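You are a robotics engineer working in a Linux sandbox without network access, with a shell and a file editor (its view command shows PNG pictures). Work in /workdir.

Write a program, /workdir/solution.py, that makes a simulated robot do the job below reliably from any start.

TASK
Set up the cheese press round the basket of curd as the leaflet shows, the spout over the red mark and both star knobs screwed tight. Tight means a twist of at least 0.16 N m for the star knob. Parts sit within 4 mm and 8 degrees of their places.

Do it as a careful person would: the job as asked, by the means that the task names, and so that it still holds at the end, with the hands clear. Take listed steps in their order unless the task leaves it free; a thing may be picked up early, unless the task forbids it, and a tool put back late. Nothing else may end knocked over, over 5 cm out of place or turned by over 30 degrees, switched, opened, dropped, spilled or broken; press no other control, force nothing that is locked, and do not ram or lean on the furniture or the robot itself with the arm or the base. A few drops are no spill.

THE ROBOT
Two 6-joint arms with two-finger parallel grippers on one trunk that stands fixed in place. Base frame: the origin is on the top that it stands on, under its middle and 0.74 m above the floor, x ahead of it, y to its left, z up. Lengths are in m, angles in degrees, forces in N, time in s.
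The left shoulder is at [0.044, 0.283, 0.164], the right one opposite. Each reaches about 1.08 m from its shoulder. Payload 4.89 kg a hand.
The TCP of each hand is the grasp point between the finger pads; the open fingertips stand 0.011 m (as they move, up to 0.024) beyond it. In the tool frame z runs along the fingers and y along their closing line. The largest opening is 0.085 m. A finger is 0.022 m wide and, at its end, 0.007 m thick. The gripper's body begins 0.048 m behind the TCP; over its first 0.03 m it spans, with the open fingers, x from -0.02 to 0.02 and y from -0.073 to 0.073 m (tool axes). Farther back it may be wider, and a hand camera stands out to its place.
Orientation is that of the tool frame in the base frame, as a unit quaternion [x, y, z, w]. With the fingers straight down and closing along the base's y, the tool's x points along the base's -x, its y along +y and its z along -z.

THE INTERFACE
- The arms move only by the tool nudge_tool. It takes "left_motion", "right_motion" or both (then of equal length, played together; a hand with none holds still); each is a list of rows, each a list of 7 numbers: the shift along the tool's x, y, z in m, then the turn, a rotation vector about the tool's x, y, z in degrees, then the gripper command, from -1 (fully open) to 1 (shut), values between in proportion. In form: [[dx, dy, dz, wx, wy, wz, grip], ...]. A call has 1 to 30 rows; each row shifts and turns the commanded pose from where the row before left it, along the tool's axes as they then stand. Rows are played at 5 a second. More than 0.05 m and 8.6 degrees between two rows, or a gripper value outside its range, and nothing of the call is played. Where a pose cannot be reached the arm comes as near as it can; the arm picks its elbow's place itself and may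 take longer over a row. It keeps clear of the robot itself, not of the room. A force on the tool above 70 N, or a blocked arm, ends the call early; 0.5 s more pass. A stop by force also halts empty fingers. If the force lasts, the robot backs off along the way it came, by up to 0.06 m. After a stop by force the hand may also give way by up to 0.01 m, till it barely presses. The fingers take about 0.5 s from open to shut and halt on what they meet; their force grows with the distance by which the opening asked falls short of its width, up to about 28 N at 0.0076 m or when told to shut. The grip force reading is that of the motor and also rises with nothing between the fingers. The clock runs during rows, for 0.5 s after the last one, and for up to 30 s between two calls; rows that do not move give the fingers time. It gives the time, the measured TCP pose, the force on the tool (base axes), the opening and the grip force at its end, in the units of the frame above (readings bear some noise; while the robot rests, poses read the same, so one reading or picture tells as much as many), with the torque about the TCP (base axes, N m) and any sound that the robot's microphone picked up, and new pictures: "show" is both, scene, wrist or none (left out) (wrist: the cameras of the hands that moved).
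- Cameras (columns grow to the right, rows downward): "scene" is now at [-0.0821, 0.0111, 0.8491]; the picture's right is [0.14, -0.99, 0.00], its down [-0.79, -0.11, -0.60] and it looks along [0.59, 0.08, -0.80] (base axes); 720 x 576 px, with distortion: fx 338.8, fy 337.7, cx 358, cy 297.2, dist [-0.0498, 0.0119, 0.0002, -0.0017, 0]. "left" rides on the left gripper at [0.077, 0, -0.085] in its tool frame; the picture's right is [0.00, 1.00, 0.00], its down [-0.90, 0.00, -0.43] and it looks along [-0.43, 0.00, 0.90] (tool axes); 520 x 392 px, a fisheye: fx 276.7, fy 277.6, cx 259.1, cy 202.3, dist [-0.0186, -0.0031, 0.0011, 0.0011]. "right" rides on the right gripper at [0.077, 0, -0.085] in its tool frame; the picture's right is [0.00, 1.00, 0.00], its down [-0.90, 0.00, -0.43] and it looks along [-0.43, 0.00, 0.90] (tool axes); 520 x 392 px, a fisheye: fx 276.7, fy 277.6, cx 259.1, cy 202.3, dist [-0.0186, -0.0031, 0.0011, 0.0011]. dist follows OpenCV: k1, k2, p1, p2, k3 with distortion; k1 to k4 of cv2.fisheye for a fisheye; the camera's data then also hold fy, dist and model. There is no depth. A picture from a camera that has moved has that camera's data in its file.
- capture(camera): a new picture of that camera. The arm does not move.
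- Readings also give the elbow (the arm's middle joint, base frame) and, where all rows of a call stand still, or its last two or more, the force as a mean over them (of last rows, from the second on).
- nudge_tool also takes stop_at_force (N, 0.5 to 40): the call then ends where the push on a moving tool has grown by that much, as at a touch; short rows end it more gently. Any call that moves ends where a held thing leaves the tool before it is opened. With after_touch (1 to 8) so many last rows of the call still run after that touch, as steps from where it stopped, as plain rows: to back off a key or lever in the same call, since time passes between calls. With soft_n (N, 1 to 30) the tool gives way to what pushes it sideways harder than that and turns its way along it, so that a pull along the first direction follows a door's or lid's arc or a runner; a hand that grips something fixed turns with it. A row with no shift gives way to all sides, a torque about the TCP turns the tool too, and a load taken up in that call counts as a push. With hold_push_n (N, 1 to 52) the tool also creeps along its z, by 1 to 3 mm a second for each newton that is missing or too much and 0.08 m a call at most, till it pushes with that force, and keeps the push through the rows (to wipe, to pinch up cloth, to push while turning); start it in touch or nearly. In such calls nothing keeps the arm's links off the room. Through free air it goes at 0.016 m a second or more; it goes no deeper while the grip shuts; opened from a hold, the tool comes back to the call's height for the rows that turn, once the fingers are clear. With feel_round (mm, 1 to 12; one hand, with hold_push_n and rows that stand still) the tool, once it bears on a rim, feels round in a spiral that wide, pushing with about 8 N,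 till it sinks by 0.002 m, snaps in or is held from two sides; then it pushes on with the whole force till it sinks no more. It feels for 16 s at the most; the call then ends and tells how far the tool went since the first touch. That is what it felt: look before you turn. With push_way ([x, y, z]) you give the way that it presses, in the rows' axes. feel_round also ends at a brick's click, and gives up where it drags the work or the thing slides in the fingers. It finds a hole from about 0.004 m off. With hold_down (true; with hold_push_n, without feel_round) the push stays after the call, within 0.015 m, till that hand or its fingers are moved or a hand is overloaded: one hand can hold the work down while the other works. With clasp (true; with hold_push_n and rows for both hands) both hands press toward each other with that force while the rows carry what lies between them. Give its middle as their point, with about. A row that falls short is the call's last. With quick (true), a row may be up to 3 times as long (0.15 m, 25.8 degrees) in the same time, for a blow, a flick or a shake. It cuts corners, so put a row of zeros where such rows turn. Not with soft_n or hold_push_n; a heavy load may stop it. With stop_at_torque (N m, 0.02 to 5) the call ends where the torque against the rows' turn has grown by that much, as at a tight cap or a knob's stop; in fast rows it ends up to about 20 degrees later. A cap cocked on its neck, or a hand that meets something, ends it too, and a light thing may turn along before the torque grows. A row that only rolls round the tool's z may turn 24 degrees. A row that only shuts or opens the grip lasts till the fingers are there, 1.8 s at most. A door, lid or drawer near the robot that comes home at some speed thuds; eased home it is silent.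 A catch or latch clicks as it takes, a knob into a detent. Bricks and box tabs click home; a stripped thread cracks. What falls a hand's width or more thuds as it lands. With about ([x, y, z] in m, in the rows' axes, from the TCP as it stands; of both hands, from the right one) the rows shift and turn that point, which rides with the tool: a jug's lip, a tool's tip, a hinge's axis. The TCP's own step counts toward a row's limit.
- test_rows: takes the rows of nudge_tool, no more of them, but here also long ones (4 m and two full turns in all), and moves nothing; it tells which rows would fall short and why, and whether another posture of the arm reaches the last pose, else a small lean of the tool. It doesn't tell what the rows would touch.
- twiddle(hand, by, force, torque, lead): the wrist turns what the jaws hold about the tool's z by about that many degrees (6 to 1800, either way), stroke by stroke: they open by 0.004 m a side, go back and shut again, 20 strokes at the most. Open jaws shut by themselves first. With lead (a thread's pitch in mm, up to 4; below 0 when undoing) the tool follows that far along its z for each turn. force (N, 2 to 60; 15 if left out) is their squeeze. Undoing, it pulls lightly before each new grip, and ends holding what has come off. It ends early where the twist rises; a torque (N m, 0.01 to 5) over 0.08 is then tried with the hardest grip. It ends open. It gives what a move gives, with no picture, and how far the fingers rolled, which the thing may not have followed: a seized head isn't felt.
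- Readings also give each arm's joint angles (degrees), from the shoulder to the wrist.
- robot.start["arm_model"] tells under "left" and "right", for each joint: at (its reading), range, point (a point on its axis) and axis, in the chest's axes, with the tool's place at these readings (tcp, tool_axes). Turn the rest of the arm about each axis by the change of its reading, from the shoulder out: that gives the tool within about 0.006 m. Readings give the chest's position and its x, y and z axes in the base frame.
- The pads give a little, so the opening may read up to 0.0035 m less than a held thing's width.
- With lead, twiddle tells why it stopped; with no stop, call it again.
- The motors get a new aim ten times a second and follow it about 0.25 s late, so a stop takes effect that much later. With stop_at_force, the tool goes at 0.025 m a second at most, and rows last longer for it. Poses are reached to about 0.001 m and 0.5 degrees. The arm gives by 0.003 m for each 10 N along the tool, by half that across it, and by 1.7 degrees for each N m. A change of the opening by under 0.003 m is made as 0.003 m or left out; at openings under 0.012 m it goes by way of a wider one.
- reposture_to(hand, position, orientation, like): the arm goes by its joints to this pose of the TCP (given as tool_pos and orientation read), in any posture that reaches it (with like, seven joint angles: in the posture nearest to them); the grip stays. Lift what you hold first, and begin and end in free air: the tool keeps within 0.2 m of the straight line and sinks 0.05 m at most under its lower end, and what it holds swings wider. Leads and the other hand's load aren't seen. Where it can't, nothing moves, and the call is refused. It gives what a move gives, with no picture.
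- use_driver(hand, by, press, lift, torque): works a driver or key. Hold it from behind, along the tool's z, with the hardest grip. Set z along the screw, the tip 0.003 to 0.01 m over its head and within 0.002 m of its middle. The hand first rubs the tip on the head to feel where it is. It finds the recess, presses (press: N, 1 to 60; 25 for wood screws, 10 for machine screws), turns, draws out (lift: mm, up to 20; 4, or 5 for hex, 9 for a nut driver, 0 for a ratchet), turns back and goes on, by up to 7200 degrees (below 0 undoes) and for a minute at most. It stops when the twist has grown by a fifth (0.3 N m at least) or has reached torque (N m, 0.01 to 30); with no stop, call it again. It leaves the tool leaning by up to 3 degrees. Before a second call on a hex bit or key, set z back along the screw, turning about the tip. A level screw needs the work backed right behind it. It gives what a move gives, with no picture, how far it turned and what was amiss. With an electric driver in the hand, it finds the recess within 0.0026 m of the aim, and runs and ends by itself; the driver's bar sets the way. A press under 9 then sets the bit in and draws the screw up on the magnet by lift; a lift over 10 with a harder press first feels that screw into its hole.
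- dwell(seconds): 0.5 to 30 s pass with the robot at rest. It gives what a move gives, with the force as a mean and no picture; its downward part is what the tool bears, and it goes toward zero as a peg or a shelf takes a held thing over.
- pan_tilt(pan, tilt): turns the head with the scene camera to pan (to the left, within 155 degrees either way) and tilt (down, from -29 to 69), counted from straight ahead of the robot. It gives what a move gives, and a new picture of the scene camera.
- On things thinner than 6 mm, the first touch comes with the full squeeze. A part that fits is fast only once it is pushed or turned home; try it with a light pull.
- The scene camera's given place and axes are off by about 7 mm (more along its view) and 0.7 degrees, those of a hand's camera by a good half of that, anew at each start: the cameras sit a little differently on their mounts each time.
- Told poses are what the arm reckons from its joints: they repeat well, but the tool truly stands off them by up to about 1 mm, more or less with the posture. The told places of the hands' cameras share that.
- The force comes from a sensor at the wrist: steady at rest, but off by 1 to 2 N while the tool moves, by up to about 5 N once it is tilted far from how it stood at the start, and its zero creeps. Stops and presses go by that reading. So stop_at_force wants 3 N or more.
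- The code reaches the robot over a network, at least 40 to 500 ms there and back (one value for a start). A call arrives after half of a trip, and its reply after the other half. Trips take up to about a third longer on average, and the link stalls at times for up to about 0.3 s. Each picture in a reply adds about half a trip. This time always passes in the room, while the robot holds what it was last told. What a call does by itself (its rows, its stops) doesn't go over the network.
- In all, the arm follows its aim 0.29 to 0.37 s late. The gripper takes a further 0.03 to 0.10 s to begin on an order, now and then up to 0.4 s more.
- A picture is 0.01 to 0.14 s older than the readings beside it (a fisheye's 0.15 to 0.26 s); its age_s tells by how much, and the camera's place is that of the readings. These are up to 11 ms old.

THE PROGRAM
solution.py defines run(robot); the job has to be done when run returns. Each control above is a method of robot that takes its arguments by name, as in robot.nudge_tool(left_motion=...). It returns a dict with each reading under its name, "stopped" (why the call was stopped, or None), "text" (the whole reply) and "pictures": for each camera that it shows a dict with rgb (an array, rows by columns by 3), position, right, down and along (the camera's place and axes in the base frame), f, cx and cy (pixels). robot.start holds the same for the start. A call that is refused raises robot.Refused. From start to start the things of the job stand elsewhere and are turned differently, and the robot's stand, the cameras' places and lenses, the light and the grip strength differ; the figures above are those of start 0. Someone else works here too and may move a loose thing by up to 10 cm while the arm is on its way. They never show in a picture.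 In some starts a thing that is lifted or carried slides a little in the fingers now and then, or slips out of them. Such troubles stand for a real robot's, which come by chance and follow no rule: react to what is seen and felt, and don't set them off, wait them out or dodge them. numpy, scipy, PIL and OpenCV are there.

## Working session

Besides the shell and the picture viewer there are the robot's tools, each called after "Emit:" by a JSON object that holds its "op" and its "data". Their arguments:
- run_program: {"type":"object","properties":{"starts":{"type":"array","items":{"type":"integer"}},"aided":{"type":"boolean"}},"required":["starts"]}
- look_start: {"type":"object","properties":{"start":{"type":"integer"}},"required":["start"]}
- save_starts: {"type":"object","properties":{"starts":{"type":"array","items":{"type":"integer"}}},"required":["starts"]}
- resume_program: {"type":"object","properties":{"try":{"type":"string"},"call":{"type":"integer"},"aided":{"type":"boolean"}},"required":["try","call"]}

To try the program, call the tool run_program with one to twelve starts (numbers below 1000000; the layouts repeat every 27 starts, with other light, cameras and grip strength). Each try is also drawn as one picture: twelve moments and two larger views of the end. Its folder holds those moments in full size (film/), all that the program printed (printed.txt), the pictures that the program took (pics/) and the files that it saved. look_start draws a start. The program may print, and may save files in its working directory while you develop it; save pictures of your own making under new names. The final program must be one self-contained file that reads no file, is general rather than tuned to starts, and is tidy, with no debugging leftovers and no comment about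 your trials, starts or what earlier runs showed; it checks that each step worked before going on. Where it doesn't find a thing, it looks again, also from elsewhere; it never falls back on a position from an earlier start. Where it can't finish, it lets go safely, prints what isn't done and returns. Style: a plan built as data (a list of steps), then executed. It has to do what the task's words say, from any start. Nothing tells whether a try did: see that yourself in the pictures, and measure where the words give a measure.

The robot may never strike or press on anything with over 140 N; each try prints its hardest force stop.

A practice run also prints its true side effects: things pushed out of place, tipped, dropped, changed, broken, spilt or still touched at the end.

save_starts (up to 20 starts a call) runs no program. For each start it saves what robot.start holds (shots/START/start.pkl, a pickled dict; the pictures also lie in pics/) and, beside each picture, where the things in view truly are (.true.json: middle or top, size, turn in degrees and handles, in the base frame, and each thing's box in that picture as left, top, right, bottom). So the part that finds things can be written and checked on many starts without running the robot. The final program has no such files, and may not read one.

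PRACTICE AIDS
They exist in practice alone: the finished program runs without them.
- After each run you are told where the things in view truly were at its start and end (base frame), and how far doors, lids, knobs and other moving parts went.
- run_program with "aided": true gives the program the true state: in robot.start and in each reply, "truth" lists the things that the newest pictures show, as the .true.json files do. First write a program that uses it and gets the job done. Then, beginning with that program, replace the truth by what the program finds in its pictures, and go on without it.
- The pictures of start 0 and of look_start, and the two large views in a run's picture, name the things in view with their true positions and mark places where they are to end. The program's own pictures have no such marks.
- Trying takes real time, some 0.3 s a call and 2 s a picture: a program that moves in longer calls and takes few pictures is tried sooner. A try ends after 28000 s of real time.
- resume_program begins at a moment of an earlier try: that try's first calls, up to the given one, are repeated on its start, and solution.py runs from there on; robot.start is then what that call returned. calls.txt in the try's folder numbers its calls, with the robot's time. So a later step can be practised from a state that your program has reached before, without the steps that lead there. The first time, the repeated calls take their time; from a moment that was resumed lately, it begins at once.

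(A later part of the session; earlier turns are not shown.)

```bash
cd /workdir; ls -la src dev; cat src/a_head.py src/b_body.py
```

```text
dev:
total 24668
drwxr-xr-x 2 agent agent     4096 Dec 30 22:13 .
drwxr-xr-x 8 agent agent     4096 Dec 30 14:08 ..
-rw-r--r-- 1 agent agent 25091419 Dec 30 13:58 P19.pkl
-rw-r--r-- 1 agent agent     2386 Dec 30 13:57 ba.py
-rw-r--r-- 1 agent agent     2456 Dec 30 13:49 cam.py
-rw-r--r-- 1 agent agent      939 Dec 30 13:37 e1.py
-rw-r--r-- 1 agent agent     1143 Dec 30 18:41 e10.py
-rw-r--r-- 1 agent agent      636 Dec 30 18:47 e11.py
-rw-r--r-- 1 agent agent      801 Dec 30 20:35 e12.py
-rw-r--r-- 1 agent agent      848 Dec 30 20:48 e13.py
-rw-r--r-- 1 agent agent     1901 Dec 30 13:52 e2.py
-rw-r--r-- 1 agent agent     3348 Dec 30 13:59 e3.py
-rw-r--r-- 1 agent agent     1312 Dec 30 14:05 e4.py
-rw-r--r-- 1 agent agent      975 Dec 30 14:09 e5.py
-rw-r--r-- 1 agent agent     2456 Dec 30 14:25 e6.py
-rw-r--r-- 1 agent agent      602 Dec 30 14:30 e7.py
-rw-r--r-- 1 agent agent     1986 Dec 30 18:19 e8.py
-rw-r--r-- 1 agent agent      840 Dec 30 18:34 e9.py
-rw-r--r-- 1 agent agent     2588 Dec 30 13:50 kin.py
-rw-r--r-- 1 agent agent     2448 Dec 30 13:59 lib0.py
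-rw-r--r-- 1 agent agent     3012 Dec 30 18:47 lib1.py
-rw-r--r-- 1 agent agent     5304 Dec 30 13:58 meas.py
-rw-r--r-- 1 agent agent     1294 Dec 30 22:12 p1.py
-rw-r--r-- 1 agent agent     1075 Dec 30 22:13 p2.py
-rw-r--r-- 1 agent agent      390 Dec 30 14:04 show.py
-rw-r--r-- 1 agent agent      611 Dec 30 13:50 t1.py
-rw-r--r-- 1 agent agent     1153 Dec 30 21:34 t10.py
-rw-r--r-- 1 agent agent     1392 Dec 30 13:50 t2.py
-rw-r--r-- 1 agent agent      444 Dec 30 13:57 t3.py
-rw-r--r-- 1 agent agent      849 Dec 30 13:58 t4.py
-rw-r--r-- 1 agent agent     1795 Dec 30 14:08 t5.py
-rw-r--r-- 1 agent agent      873 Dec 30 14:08 t6.py
-rw-r--r-- 1 agent agent     1007 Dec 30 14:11 t7.py
-rw-r--r-- 1 agent agent     1295 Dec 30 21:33 t8.py
-rw-r--r-- 1 agent agent      843 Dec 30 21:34 t9.py
-rw-r--r-- 1 agent agent     1209 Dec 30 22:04 v0.py
-rw-r--r-- 1 agent agent      658 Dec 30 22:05 v1.py
-rw-r--r-- 1 agent agent     1295 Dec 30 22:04 v2.py
-rw-r--r-- 1 agent agent     1743 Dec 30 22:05 v3.py
-rw-r--r-- 1 agent agent     2238 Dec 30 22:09 v4.py
-rw-r--r-- 1 agent agent     2986 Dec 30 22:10 v5.py

src:
total 60
drwxr-xr-x 2 agent agent  4096 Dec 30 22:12 .
drwxr-xr-x 8 agent agent  4096 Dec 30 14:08 ..
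-rw-r--r-- 1 agent agent  2242 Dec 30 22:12 a_head.py
-rw-r--r-- 1 agent agent  5469 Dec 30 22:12 b_body.py
-rw-r--r-- 1 agent agent  9402 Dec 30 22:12 c_shapes.py
-rw-r--r-- 1 agent agent 10116 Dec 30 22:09 d_sight.py
-rw-r--r-- 1 agent agent  3190 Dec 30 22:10 e_arm.py
-rw-r--r-- 1 agent agent 11649 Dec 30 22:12 f_bench.py
"""Sets up the cheese press: pan, basket, disc, block, bar, two collars, two star knobs."""
from collections import Counter
from dataclasses import dataclass
from functools import lru_cache
from itertools import product

import cv2
import numpy as np
from scipy.spatial.distance import cdist
from scipy.spatial.transform import Rotation

UP = np.array([0.0, 0.0, 1.0])


# ---------------------------------------------------------------- poses

def pose(x=0.0, y=0.0, z=0.0, yaw=0.0):
    """4 x 4 pose of an upright thing."""
    c, s = np.cos(np.radians(yaw)), np.sin(np.radians(yaw))
    return np.array([[c, -s, 0, x], [s, c, 0, y], [0, 0, 1, z], [0, 0, 0, 1.0]])


def twist(shift=(0, 0, 0), turn=(0, 0, 0)):
    """4 x 4 pose from a shift and a rotation vector in degrees."""
    result = np.eye(4)
    result[:3, :3] = cv2.Rodrigues(np.radians(np.asarray(turn, float)))[0]
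    result[:3, 3] = shift
    return result


DOWN = twist(turn=(0, 180, 0))
inverse = np.linalg.inv


def apply(frame, points):
    return np.asarray(points) @ frame[:3, :3].T + frame[:3, 3]


def shifted(frame, shift):
    result = frame.copy()
    result[:3, 3] += shift
    return result


def raised(frame, height):
    return shifted(frame, height * UP)


def at_height(frame, z):
    return raised(frame, z - frame[2, 3])


def yaw_of(frame):
    return np.degrees(np.arctan2(frame[1, 0], frame[0, 0]))


def tilt_of(frame):
    return np.degrees(np.arccos(np.clip(frame[2, 2], -1, 1)))


def upright(frame):
    return pose(*frame[:3, 3], yaw_of(frame))


def turn_between(a, b):
    return Rotation.from_matrix(a[:3, :3].T @ b[:3, :3]).as_rotvec(degrees=True)


def apart(a, b):
    """Level distance between two poses."""
    return float(np.hypot(*(a[:2, 3] - b[:2, 3])))


def wrap(angle, period=360.0):
    return (angle + period / 2) % period - period / 2



def line(start, end, step):
    """Poses from start to end in a straight line, one for each row of a move."""
    shift, turn = end[:3, 3] - start[:3, 3], turn_between(start, end)
    count = max(1, int(np.ceil(max(np.linalg.norm(shift) / step, np.linalg.norm(turn) / 8))))
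    return [shifted(start @ twist(turn=turn * share), shift * share) for share in np.arange(1, count + 1) / count]

# ---------------------------------------------------------------- the robot's body

SIDE = {"left": 1.0, "right": -1.0}
UPPER_ARM, FOREARM, WRIST, WRIST_OFFSET, HAND = 0.425, 0.392, 0.1, 0.134, 0.242
JOINT_LIMITS = np.array([(-168, 168), (-93, 110), (12, 160), (-64, 270), (-168, 168), (-170, 170)])
WIDE_OPEN = 0.085
SHOULDER_BALLS = 26     # so many of an arm's balls are its shoulder and upper arm


def arm_base(hand):
    return np.array([0.06, 0.42 * SIDE[hand], 0.164])


def arm_axes(hand, heading):
    """Level directions ahead of an arm and toward its inner side."""
    c, s = np.cos(heading), np.sin(heading)
    return np.array([c, s, 0.0]), SIDE[hand] * np.array([s, -c, 0.0])


def joints_for(hand, tool):
    """The six elbow-up joint angles for a tool pose, or None where it is out of reach."""
    side, along = SIDE[hand], tool[:3, 2]
    wrist = tool[:3, 3] - HAND * along - arm_base(hand)
    radius = np.hypot(wrist[0], wrist[1])
    if radius < WRIST_OFFSET + 0.04:
        return None
    heading = np.arctan2(wrist[1], wrist[0]) + side * np.arcsin(WRIST_OFFSET / radius)
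    ahead, inward = arm_axes(hand, heading)
    link = side * np.cross(inward, along)
    link /= np.linalg.norm(link)
    out, up = (wrist - WRIST * link) @ ahead, wrist[2] - WRIST * link[2]
    bend = (out ** 2 + up ** 2 - UPPER_ARM ** 2 - FOREARM ** 2) / (2 * UPPER_ARM * FOREARM)
    elbow = np.arccos(np.clip(bend, -1, 1))
    lean = np.arctan2(out, up) - np.arctan2(FOREARM * np.sin(elbow), UPPER_ARM + FOREARM * np.cos(elbow))
    joints = np.degrees([-side * heading, lean, elbow,
                         lean + elbow - np.arctan2(link @ ahead, link[2]) + np.pi / 2,
                         np.arccos(inward @ along),
                         -side * np.arctan2(link @ tool[:3, 1], -link @ tool[:3, 0])])
    return joints if np.all((joints > JOINT_LIMITS[:, 0]) & (joints < JOINT_LIMITS[:, 1])) else None


def rod_of_balls(start, end, radius, count):
    """Rows of x, y, z, radius."""
    share = np.arange(count)[:, None] / max(count - 1, 1)
    return np.column_stack([np.multiply(start, 1 - share) + np.multiply(end, share), np.full(count, radius)])


def moved_balls(frame, balls):
    return np.column_stack([apply(frame, balls[:, :3]), balls[:, 3]])


def arm_balls(hand, joints, tool):
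    """Balls that fill an arm from its shoulder to its wrist."""
    ahead, inward = arm_axes(hand, -SIDE[hand] * np.radians(joints[0]))
    lean, slope = np.radians([joints[1], joints[1] + joints[2]])
    shoulder = arm_base(hand) + 0.138 * inward
    elbow = shoulder + UPPER_ARM * (np.sin(lean) * ahead + np.cos(lean) * UP)
    crook = elbow - 0.131 * inward
    cuff = crook + FOREARM * (np.sin(slope) * ahead + np.cos(slope) * UP)
    knuckle = cuff + 0.127 * inward
    wrist = tool[:3, 3] - HAND * tool[:3, 2]
    return np.vstack([rod_of_balls(arm_base(hand), shoulder + 0.02 * inward, 0.062, 6),
                      rod_of_balls(shoulder, elbow, 0.056, 20),
                      rod_of_balls(elbow + 0.01 * inward, crook, 0.06, 5),
                      rod_of_balls(crook, cuff, 0.043, 12),
                      rod_of_balls(cuff - 0.02 * inward, knuckle, 0.046, 5),
                      rod_of_balls(knuckle - 0.2 * (wrist - knuckle), wrist, 0.046, 4),
                      rod_of_balls(wrist - 0.03 * tool[:3, 2], wrist + 0.1 * tool[:3, 2], 0.046, 5)])


@lru_cache(maxsize=None)
def hand_balls(gap):
    """Balls that fill a gripper and its camera, in the tool frame."""
    balls = [rod_of_balls((0, 0, -0.14), (0, 0, -0.09), 0.043, 3),
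             rod_of_balls((-0.035, 0, -0.1), (0.077, 0, -0.09), 0.023, 5)]
    for side in (-1, 1):
        pad, knee = side * (gap / 2 + 0.005), side * (0.036 + gap / 5)
        for edge in (-0.006, 0.006):
            balls.append(rod_of_balls((edge, pad, 0.018), (edge, pad, -0.012), 0.006, 5))
        balls.append(rod_of_balls((0, pad + side * 0.008, -0.02), (0, knee, -0.05), 0.014, 4))
        balls.append(rod_of_balls((0, knee, -0.05), (0, side * 0.04, -0.085), 0.02, 3))
    return np.vstack(balls)


HEAD_POST = np.vstack([rod_of_balls((-0.03, 0, 0), (-0.07, 0, 0.85), 0.05, 20),
                       rod_of_balls((-0.03, 0, 0.1), (0.04, 0, 0.1), 0.045, 3)])


def room_between(balls, others):
    """The narrowest gap between two sets of balls."""
    return float((cdist(balls[:, :3], others[:, :3]) - balls[:, 3:] - others[:, 3]).min())


def sweep(hand, start, end, step=0.04, long_way=False):
    """Poses from start to end, going round the arm's base, one for each row of a move."""
    base = arm_base(hand)
    a, b = start[:3, 3] - base, end[:3, 3] - base
    swing = np.radians(wrap(np.degrees(np.arctan2(b[1], b[0]) - np.arctan2(a[1], a[0]))))
    spin = wrap(yaw_of(end) - yaw_of(start))
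    lean = turn_between(start, pose(yaw=-spin) @ end)
    spin -= 360 * np.sign(spin) * long_way
    length = np.linalg.norm(b - a) + 0.15 * abs(swing) * np.hypot(*a[:2])
    count = max(1, int(np.ceil(max(length / step, (abs(spin) + np.linalg.norm(lean)) / 8))))
    poses = []
    for share in np.arange(1, count + 1) / count:
        radius = np.hypot(*a[:2]) * (1 - share) + np.hypot(*b[:2]) * share
        heading = np.arctan2(a[1], a[0]) + swing * share
        frame = pose(yaw=spin * share) @ start @ twist(turn=lean * share)
        frame[:3, 3] = base + (radius * np.cos(heading), radius * np.sin(heading), a[2] + (b[2] - a[2]) * share)
        poses.append(frame)
    return poses
```

```bash
cd /workdir; cat src/c_shapes.py
```

```text
# ---------------------------------------------------------------- the things of the job

# A contrast weighs the step in brightness, warmth and greenness from outside an edge to inside it.
PALE_WOOD, PINE, DARK_WOOD, CARD = (2.0, -2.0, 3.0), (2.5, -2.5, 12.0), (-2.0, 0, -10.0), (0.3, -1.0, 0)
GREY, WHITE, BLACK, RED, HOLE = (0, -3.0, 0), (1.5, -1.8, 0), (-1.0, -1.5, 0), (0, 0, -4.0), (-2.0, 0, 0)
RIB, CURD, PEG_TOP = (2.0, 0, 0), (-1.5, 2.0, 0), (3.0, 0, 0)
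ALWAYS, FAR_SIDE, NEAR_SIDE = 0, 1, -1

TABLE_TOP, BOARD_TOP, BATTEN_TOP = 0.0, 0.016, 0.024
PRESS_TOP, ROD_TOP, ROD_REACH = 0.031, 0.191, 0.095
LEAFLET_RIDGE = np.array([0.0, 0.0565, 0.266])


def edge_points(points, along, out, contrast, side=ALWAYS):
    """Rows of place, direction along the edge, direction out of the thing, contrast and side."""
    columns = [np.broadcast_to(c, (len(points), 3)) for c in (points, along, out, contrast)]
    return np.column_stack(columns + [np.full(len(points), side)])


def ring(radius, z, contrast, count, side=ALWAYS, x=0.0, lobes=0.0):
    angle = (np.arange(count) + 0.5) * 2 * np.pi / count
    reach = radius - lobes * np.cos(6 * angle)
    points = np.column_stack([x + reach * np.cos(angle), reach * np.sin(angle), np.full(count, z)])
    along = np.roll(points, -1, axis=0) - np.roll(points, 1, axis=0)
    along /= np.linalg.norm(along, axis=1, keepdims=True)
    return edge_points(points, along, np.cross(along, UP), contrast, side)


def straight(start, end, out, contrast, count, side=ALWAYS):
    along = np.subtract(end, start)
    return edge_points(np.linspace(start, end, count), along / np.linalg.norm(along), out, contrast, side)


def rectangle(half_x, half_y, z, corner, contrast, step, side=ALWAYS, y=0.0):
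    a, b = half_x - corner, half_y - corner
    return np.vstack([line for s in (-1, 1) for line in (
        straight((-a, y + s * half_y, z), (a, y + s * half_y, z), (0, s, 0), contrast, int(2 * a / step) + 2, side),
        straight((s * half_x, y - b, z), (s * half_x, y + b, z), (s, 0, 0), contrast, int(2 * b / step) + 2, side))])


def ring_of_balls(reach, heights, radius, count):
    return np.vstack([np.column_stack([ring(reach, z, GREY, count)[:, :3], np.full(count, radius)]) for z in heights])


def sheet_of_balls(half_x, low, high, radius):
    """Balls over a flat sheet that runs along x and from the (y, z) of low to that of high."""
    rows = np.linspace(low, high, int(np.hypot(*np.subtract(high, low)) / (1.4 * radius)) + 2)
    count = int(2 * half_x / (1.4 * radius)) + 2
    return np.vstack([rod_of_balls((-half_x, *row), (half_x, *row), radius, count) for row in rows])


@dataclass(eq=False)
class Shape:
    """A thing in its own frame, whose origin is the middle of its foot."""
    name: str
    rims: list                  # edges that are fixed on the thing
    flanks: list                # upright cylinders: x, radius, foot, top, contrast
    balls: np.ndarray
    turns: tuple = (0,)         # the yaws at which it looks different
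    rests: tuple = (BOARD_TOP, TABLE_TOP)
    grain: float = 0.002        # the step in which it is searched for

    def edges(self, eye):
        """The edges that show from an eye at that place in the thing's frame."""
        rows = list(self.rims)
        for x, radius, foot, top, contrast in self.flanks:
            distance, toward = np.hypot(eye[0] - x, eye[1]), np.arctan2(eye[1], eye[0] - x)
            if distance < radius + 0.012:
                continue
            for angle in toward + np.array([-1, 1]) * np.arccos(radius / distance):
                out = np.array([np.cos(angle), np.sin(angle), 0])
                rows.append(straight(radius * out + (x, 0, foot), radius * out + (x, 0, top), out, contrast,
                                     int((top - foot) / 0.005) + 2))
        rows = np.vstack(rows)
        return rows[np.sum((rows[:, :3] - eye) * rows[:, 6:9], axis=1) * rows[:, 12] >= 0]


RODS = (-ROD_REACH, ROD_REACH)
PRESS = Shape(
    "press", [rectangle(0.12, 0.078, PRESS_TOP, 0.014, PALE_WOOD, 0.008),
              rectangle(0.02, 0.006, PRESS_TOP, 0.002, RED, 0.005, y=-0.072)],
    [(x, 0.005, 0.045, 0.186, GREY) for x in RODS],
    np.vstack([sheet_of_balls(0.108, (-0.066, 0.013), (0.066, 0.013), 0.017)]
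              + [rod_of_balls((x, 0, 0.035), (x, 0, ROD_TOP - 0.005), 0.0055, 20) for x in RODS]),
    turns=range(0, 360, 6), rests=(TABLE_TOP,), grain=0.004)
LEAFLET = Shape(
    "leaflet", [rectangle(0.21, 0.0965, 0.002, 0.01, CARD, 0.02),
                straight(LEAFLET_RIDGE - (0.2, 0, 0), LEAFLET_RIDGE + (0.2, 0, 0), (0, 0.5, 0.87), CARD, 20)]
    + [straight((s * 0.21, -0.082, 0.027), (s * 0.21, 0.051, 0.257), (s, 0, 0), CARD, 12) for s in (-1, 1)], [],
    np.vstack([sheet_of_balls(0.204, (-0.093, 0.006), (0.053, 0.26), 0.008),
               sheet_of_balls(0.198, (-0.06, -0.008), (0.084, -0.008), 0.016)]
              + [rod_of_balls((x, 0.06, 0.01), (x, 0.025, 0.2), 0.012, 12) for x in (-0.13, 0.13)]),
    turns=range(0, 360, 3), rests=(TABLE_TOP,), grain=0.006)
PAN = Shape(
    "whey pan", [ring(0.0616, 0.022, GREY, 56)[2:-2], ring(0.0493, 0.008, RIB, 28)]
    + [straight((0.067, s * 0.0103, 0.016), (0.089, s * 0.0103, 0.016), (0, s, 0), GREY, 12) for s in (-1, 1)], [],
    np.vstack([ring_of_balls(0.054, [0.014], 0.009, 28), ring_of_balls(0.035, [0.0], 0.011, 14),
               rod_of_balls((0.07, 0, 0.014), (0.084, 0, 0.014), 0.011, 2)]),
    turns=range(0, 360, 10), grain=0.003)
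BASKET = Shape(
    "curd basket", [ring(0.045, 0.09, WHITE, 48, FAR_SIDE), ring(0.045, 0.0, WHITE, 32, NEAR_SIDE),
                    ring(0.041, 0.05, CURD, 32, FAR_SIDE)],
    [(0, 0.045, 0.008, 0.085, WHITE)],
    np.vstack([ring_of_balls(0.036, (0.009, 0.024, 0.039, 0.054, 0.068, 0.081), 0.01, 18),
               rod_of_balls((0, 0, 0.025), (0, 0, 0.025), 0.03, 1)]), grain=0.003)
DISC = Shape(
    "pressing disc", [ring(0.04, 0.012, PINE, 48, FAR_SIDE), ring(0.0395, 0.001, PINE, 48, NEAR_SIDE)], [],
    np.vstack([ring_of_balls(0.033, [0.005], 0.007, 20), ring_of_balls(0.019, [0.004], 0.008, 10),
               rod_of_balls((0, 0, 0.012), (0, 0, 0.037), 0.01, 4)]))
PEG = Shape("disc's peg", [ring(0.0095, 0.046, PEG_TOP, 32, FAR_SIDE)], [(0, 0.01, 0.03, 0.044, PEG_TOP)], DISC.balls)
BLOCK = Shape(
    "pressing block", [ring(0.02, 0.05, DARK_WOOD, 32, FAR_SIDE), ring(0.0195, 0.0, DARK_WOOD, 24, NEAR_SIDE),
                       ring(0.0106, 0.05, HOLE, 24)],
    [(0, 0.02, 0.005, 0.045, DARK_WOOD)], ring_of_balls(0.011, (0.009, 0.02, 0.031, 0.042), 0.0095, 8))
BORE = Shape("block's bore", BLOCK.rims[2:], [], BLOCK.balls)
BAR = Shape(
    "cross bar", [rectangle(0.118, 0.02, z, 0.007, PINE, 0.008, side) for z, side in ((0.02, FAR_SIDE), (0.001, NEAR_SIDE))]
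    + [ring(0.0056, 0.02, HOLE, 16, x=x) for x in RODS], [],
    sheet_of_balls(0.108, (-0.01, 0.01), (0.01, 0.01), 0.011),
    turns=range(0, 180, 3), rests=(BATTEN_TOP, BOARD_TOP, TABLE_TOP))
COLLAR = Shape(
    "thrust collar", [ring(0.013, 0.018, WHITE, 32), ring(0.0054, 0.018, HOLE, 16)], [],
    ring_of_balls(0.005, [0.009], 0.009, 6), grain=0.0015)
KNOB = Shape(
    "star knob", [ring(0.019, 0.024, contrast, 48, side, lobes=0.0017) for contrast, side in ((BLACK, FAR_SIDE), (GREY, NEAR_SIDE))], [],
    ring_of_balls(0.009, [0.013], 0.012, 6), turns=range(0, 60, 15), grain=0.0015)


@dataclass(eq=False)
class Part:
    """How a shape is taken and where on the press it belongs."""
    shape: Shape
    seated: Shape               # what shows of it once it is in place
    grasps: list                # tool poses in its frame
    width: float                # the opening that reads while it is held
    opening: float              # the opening with which the fingers come and go
    entry: float                # the height of its foot where it starts to go in
    seat: float                 # the height of its foot once it is in
    slack: float                # how far off it may be and still go in
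    spins: tuple = range(0, 360, 30)    # the yaws, from the press's, at which it may sit
    roll: float = 0.0           # the best roll of the wrist for setting it down
    overtravel: float = 0.003   # how far below its seat it is aimed


def rim_grasps(radius, z, angles):
    return [pose(yaw=angle) @ pose(radius, 0, z, flip) @ DOWN for angle in angles for flip in (90, -90)]


def middle_grasps(z, step):
    return [pose(0, 0, z, yaw) @ DOWN for yaw in range(0, 360, step)]


PARTS = {part.shape: part for part in (
    Part(PAN, PAN, rim_grasps(0.0603, 0.036, (35, 145, 160, 180, 200, 215, 325)), 0.0044, 0.022,
         entry=PRESS_TOP, seat=0.027, slack=0.002, spins=(-90,)),
    Part(BASKET, BASKET, rim_grasps(0.0435, 0.088, range(0, 360, 30)), 0.0052, 0.028,
         entry=0.049, seat=0.031, slack=0.002),
    Part(DISC, PEG, middle_grasps(0.049, 30), 0.02, 0.036, entry=0.121, seat=0.081, slack=0.0018),
    Part(BLOCK, BORE, middle_grasps(0.054, 30), 0.0396, 0.055, entry=0.127, seat=0.093, slack=0.001),
    Part(BAR, BAR, middle_grasps(0.025, 180), 0.04, 0.06, entry=ROD_TOP, seat=0.143, slack=0.001, spins=(0, 180)),
    Part(COLLAR, COLLAR, middle_grasps(0.0265, 30), 0.026, 0.044, entry=ROD_TOP, seat=0.163, slack=0.0008,
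         overtravel=-0.0005),
    Part(KNOB, KNOB, middle_grasps(0.03, 60), 0.0344, 0.055, entry=ROD_TOP, seat=ROD_TOP, slack=0.0015,
         spins=range(0, 360, 15), roll=150))}
```

```bash
cd /workdir; cat src/d_sight.py
```

```text
# ---------------------------------------------------------------- seeing

TONES = np.array([[1 / 3, 1 / 3, 1 / 3], [1, 0, -1], [-0.5, 1, -0.5]])    # of the logarithm of red, green, blue
NO_BALLS = np.empty((0, 4))

# How far a fit may take a thing from where it was thought to be: m along, degrees about its axes.
STANDING = np.array([0.02, 0.02, 0.0002, 0.01, 0.01, 20])
ANY_HEIGHT = np.array([0.02, 0.02, 0.01, 0.01, 0.01, 20])
UNCALIBRATED = np.array([0.02, 0.02, 0.008, 0.7, 0.7, 20])
MOUNT_PLAY = np.array([0.004, 0.004, 0.004, 0.5, 0.5, 0.5])


class Camera:
    """A lens, and how it sits on its mount compared with its told place."""

    def __init__(self, picture):
        self.focal = np.array([picture["f"], picture.get("fy", picture["f"])])
        self.centre = np.array([picture["cx"], picture["cy"]])
        self.dist = np.asarray(picture.get("dist", np.zeros(5)), float)
        self.fisheye = picture.get("model") == "fisheye"
        self.mount = np.eye(4)

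    def pixels(self, points):
        x, y, z = points.T
        k = self.dist
        off_axis = np.hypot(x, y) + 1e-9
        angle = np.arctan2(off_axis, z)
        if self.fisheye:
            flat = points[:, :2] * (angle * np.polyval([*k[::-1], 1], angle ** 2) / off_axis)[:, None]
        else:
            a, b = x / np.maximum(z, 1e-3), y / np.maximum(z, 1e-3)
            r2 = a * a + b * b
            scale = np.polyval([k[4], k[1], k[0], 1], r2) + 2 * (k[3] * a + k[2] * b)
            flat = np.column_stack([a * scale + k[3] * r2, b * scale + k[2] * r2])
        return np.where(angle[:, None] < 1.07, flat * self.focal + self.centre, -100.0)


class View:
    """A picture, with the balls that stood in its way."""

    def __init__(self, camera, picture, screens=NO_BALLS):
        self.camera, self.screens = camera, screens
        self.rgb = picture["rgb"].astype(np.float32)
        self.told = np.eye(4)
        self.told[:3, :3] = Rotation.from_matrix(np.column_stack([picture[k] for k in ("right", "down", "along")])).as_matrix()
        self.told[:3, 3] = picture["position"]

    @property
    def frame(self):
        return self.told @ self.camera.mount

    def pixels(self, points):
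        return self.camera.pixels(apply(inverse(self.frame), points))

    def shows(self, points, screens=NO_BALLS):
        """Which points lie inside the picture and behind no ball."""
        pixels = self.pixels(points)
        inside = np.all((pixels > 3) & (pixels < np.array(self.rgb.shape[1::-1]) - 4), axis=1)
        balls, eye = np.vstack([self.screens, screens]), self.frame[:3, 3]
        centres, rays = balls[:, :3] - eye, points - eye
        length = np.linalg.norm(rays, axis=1, keepdims=True)
        depth = rays @ centres.T / length
        pierced = np.sum(centres ** 2, axis=1) - depth ** 2 < balls[:, 3] ** 2
        return inside & ~np.any(pierced & (depth > 0.015) & (depth < length - balls[:, 3]), axis=1)

    def sample(self, pixels):
        return cv2.remap(self.rgb, pixels.astype(np.float32), None, cv2.INTER_LINEAR, borderMode=cv2.BORDER_REPLICATE)


@dataclass
class Sighting:
    frame: np.ndarray
    quality: float      # the share of the edges in view that were found where the shape has them
    shown: float        # the share of the shape's edges that was in view


def match_edges(view, shape, frame, width, screens):
    """Seeks each edge across its course: the points, the pixels found, the way across, their strength."""
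    every = shape.edges(apply(inverse(frame), view.frame[:3, 3]))
    edges = every[view.shows(apply(frame, every[:, :3]), screens)]
    if not len(edges):
        return np.empty((0, 3)), np.empty((0, 2)), np.empty((0, 2)), np.empty(0), len(every)
    here, ahead, outside = (view.pixels(apply(frame, edges[:, :3] + step))
                            for step in (0, 2e-4 * edges[:, 3:6], 2e-4 * edges[:, 6:9]))
    along = (ahead - here) / (np.linalg.norm(ahead - here, axis=1, keepdims=True) + 1e-9)
    across = along[:, ::-1] * (1, -1)
    across *= np.sign(np.sum(across * (outside - here), axis=1, keepdims=True))
    steps = np.arange(-np.ceil(2 * width) - 3, np.ceil(2 * width) + 4) / 2
    line = here[:, None] + steps[:, None] * across[:, None]
    colours = np.mean([view.sample(line + k * along[:, None]) for k in (-1, 0, 1)], axis=0)
    weights = edges[:, 9:12] @ TONES / (colours.mean(axis=1) + 10)
    signal = np.einsum("nsc,nc->ns", colours, weights)
    drop, steps = signal[:, :-4] - signal[:, 4:], steps[2:-2]
    best = np.argmax((drop * np.exp(-0.5 * (steps / width) ** 2))[:, 1:-1], axis=1) + 1
    before, peak, after = (drop[np.arange(len(best)), best + k] for k in (-1, 0, 1))
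    offset = steps[best] + 0.5 * np.clip((before - after) / np.minimum(2 * (before + after - 2 * peak), -1e-6), -1, 1)
    return edges[:, :3], here + offset[:, None] * across, across, peak, len(every)


def fit(shape, guess, views, error, play=STANDING, screens=NO_BALLS, pivot=None, calibrate=False):
    """Lays a shape's edges on those in the views, from a guess that is off by up to about error.

    The play counts in the pivot's axes, else in the thing's. With calibrate, the camera's mount is fitted too."""
    camera = views[0].camera
    mount, pivot = camera.mount, guess if pivot is None else pivot
    play = np.concatenate([play, MOUNT_PLAY]) if calibrate else play
    change = np.zeros(len(play))

    def placed(values):
        if calibrate:
            camera.mount = mount @ twist(values[6:9], values[9:])
        return pivot @ twist(values[:3], values[3:6]) @ inverse(pivot) @ guess

    def misses(values):
        frame = placed(values)
        return np.concatenate([np.sum((view.pixels(apply(frame, points)) - found) * across, axis=1)
                               for view, (points, found, across, _, _) in zip(views, matches)])

    for share in (1, 1, 0.5, 0.5, 0.25, 0.1, 0, 0):
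        frame = placed(change)
        widths = [np.clip(share * error * view.camera.focal[0] / np.linalg.norm(view.frame[:3, 3] - frame[:3, 3]), 2, 30)
                  for view in views]
        matches = [match_edges(view, shape, frame, width, screens) for view, width in zip(views, widths)]
        strength = np.concatenate([match[3] for match in matches])
        if len(strength) < 8:
            return Sighting(placed(0 * change), 0.0, 0.0)
        miss = misses(change)
        slopes = np.column_stack([(misses(change + 1e-3 * unit) - miss) * 1e3 for unit in np.diag(play)])
        step = np.zeros(len(play))
        for scale in np.array([1, 0.6, 0.4, 0.25, 0.25, 0.25]) * max(widths):
            weight = np.clip(strength - 0.1, 0, 0.5) * 2 / (1 + ((miss + slopes @ step) / scale) ** 2) / scale ** 2
            step = -np.linalg.solve(slopes.T @ (weight[:, None] * slopes) + np.eye(len(play)),
                                    slopes.T @ (weight * miss) + change / play)
        change = change + step * play
    agreeing = (np.abs(misses(change)) < 1) & (strength > 0.2)
    return Sighting(placed(change), float(agreeing.mean()), len(strength) / sum(match[4] for match in matches))


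def likely_places(view, shape, middle, radius, rest, count):
    """Slides a shape's outline over the picture, as if it stood at the height rest, and gives the best poses."""
    eye, grain = view.frame[:3, 3], shape.grain
    posts = [ring(r, z, contrast, 8, x=x) for x, r, foot, top, contrast in shape.flanks
             for z in np.arange(foot + 0.02, top, 0.035)]
    edges = np.vstack(shape.rims + posts)
    rim = int(np.hypot(edges[:, 0], edges[:, 1]).max() / grain) + 3
    span = 2 * int(radius / grain) + 1
    axis = (np.arange(span + 2 * rim) - span // 2 - rim) * grain
    xs, ys = np.meshgrid(middle[0] + axis, middle[1] + axis, indexing="ij")

    @lru_cache(maxsize=None)
    def level(z):
        points = np.dstack([xs, ys, np.full(xs.shape, rest + z)])
        sparse = points[::4, ::4]
        shown = view.shows(sparse.reshape(-1, 3)).reshape(sparse.shape[:2]).repeat(4, 0).repeat(4, 1)
        colours = view.sample(view.pixels(points.reshape(-1, 3)).reshape(*xs.shape, 2))
        return np.log(cv2.GaussianBlur(colours, (0, 0), 0.8) + 10), shown[:len(axis), :len(axis)]

    @lru_cache(maxsize=None)
    def response(z, contrast, side, direction):
        colours, shown = level(z)
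        out_x, out_y = np.cos(direction * np.pi / 8), np.sin(direction * np.pi / 8)
        slope_x, slope_y = np.gradient(colours @ (np.array(contrast) @ TONES))
        facing = ((xs - eye[0]) * out_x + (ys - eye[1]) * out_y) * side >= 0
        return (np.clip(-4 * (slope_x * out_x + slope_y * out_y), -0.6, 0.6) * shown * facing).astype(np.float32)

    scores = np.zeros((len(shape.turns), span, span), np.float32)
    for score, yaw in zip(scores, shape.turns):
        cells = np.round(apply(pose(yaw=yaw), edges[:, :3])[:, :2] / grain).astype(int) + rim
        directions = np.round((np.degrees(np.arctan2(edges[:, 7], edges[:, 6])) + yaw) / 22.5).astype(int) % 16
        for edge, (i, j), direction in zip(edges, cells, directions):
            score += response(edge[2], tuple(edge[9:12]), edge[12], direction)[i:i + span, j:j + span]
    places, near = [], max(rim // 2, 6)
    for _ in range(count):
        k, i, j = np.unravel_index(scores.argmax(), scores.shape)
        places.append(pose(xs[i + rim, 0], ys[0, j + rim], rest, shape.turns[k]))
        alike = np.abs(wrap(np.array(shape.turns) - shape.turns[k])) < 90
        scores[alike, max(i - near, 0):i + near, max(j - near, 0):j + near] = -1
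    return places


def find(view, shape, middle, radius, play=STANDING, count=4):
    """Sightings of a shape within radius of a point, the best first and each place only once."""
    sightings = [fit(shape, guess, [view], 2.5 * shape.grain, play)
                 for rest in shape.rests for guess in likely_places(view, shape, middle, radius, rest, count)]
    distinct = []
    for sighting in sorted(sightings, key=lambda s: -s.quality * min(s.shown, 0.7)):
        if all(apart(sighting.frame, other.frame) > 0.024 for other in distinct):
            distinct.append(sighting)
    return distinct
```

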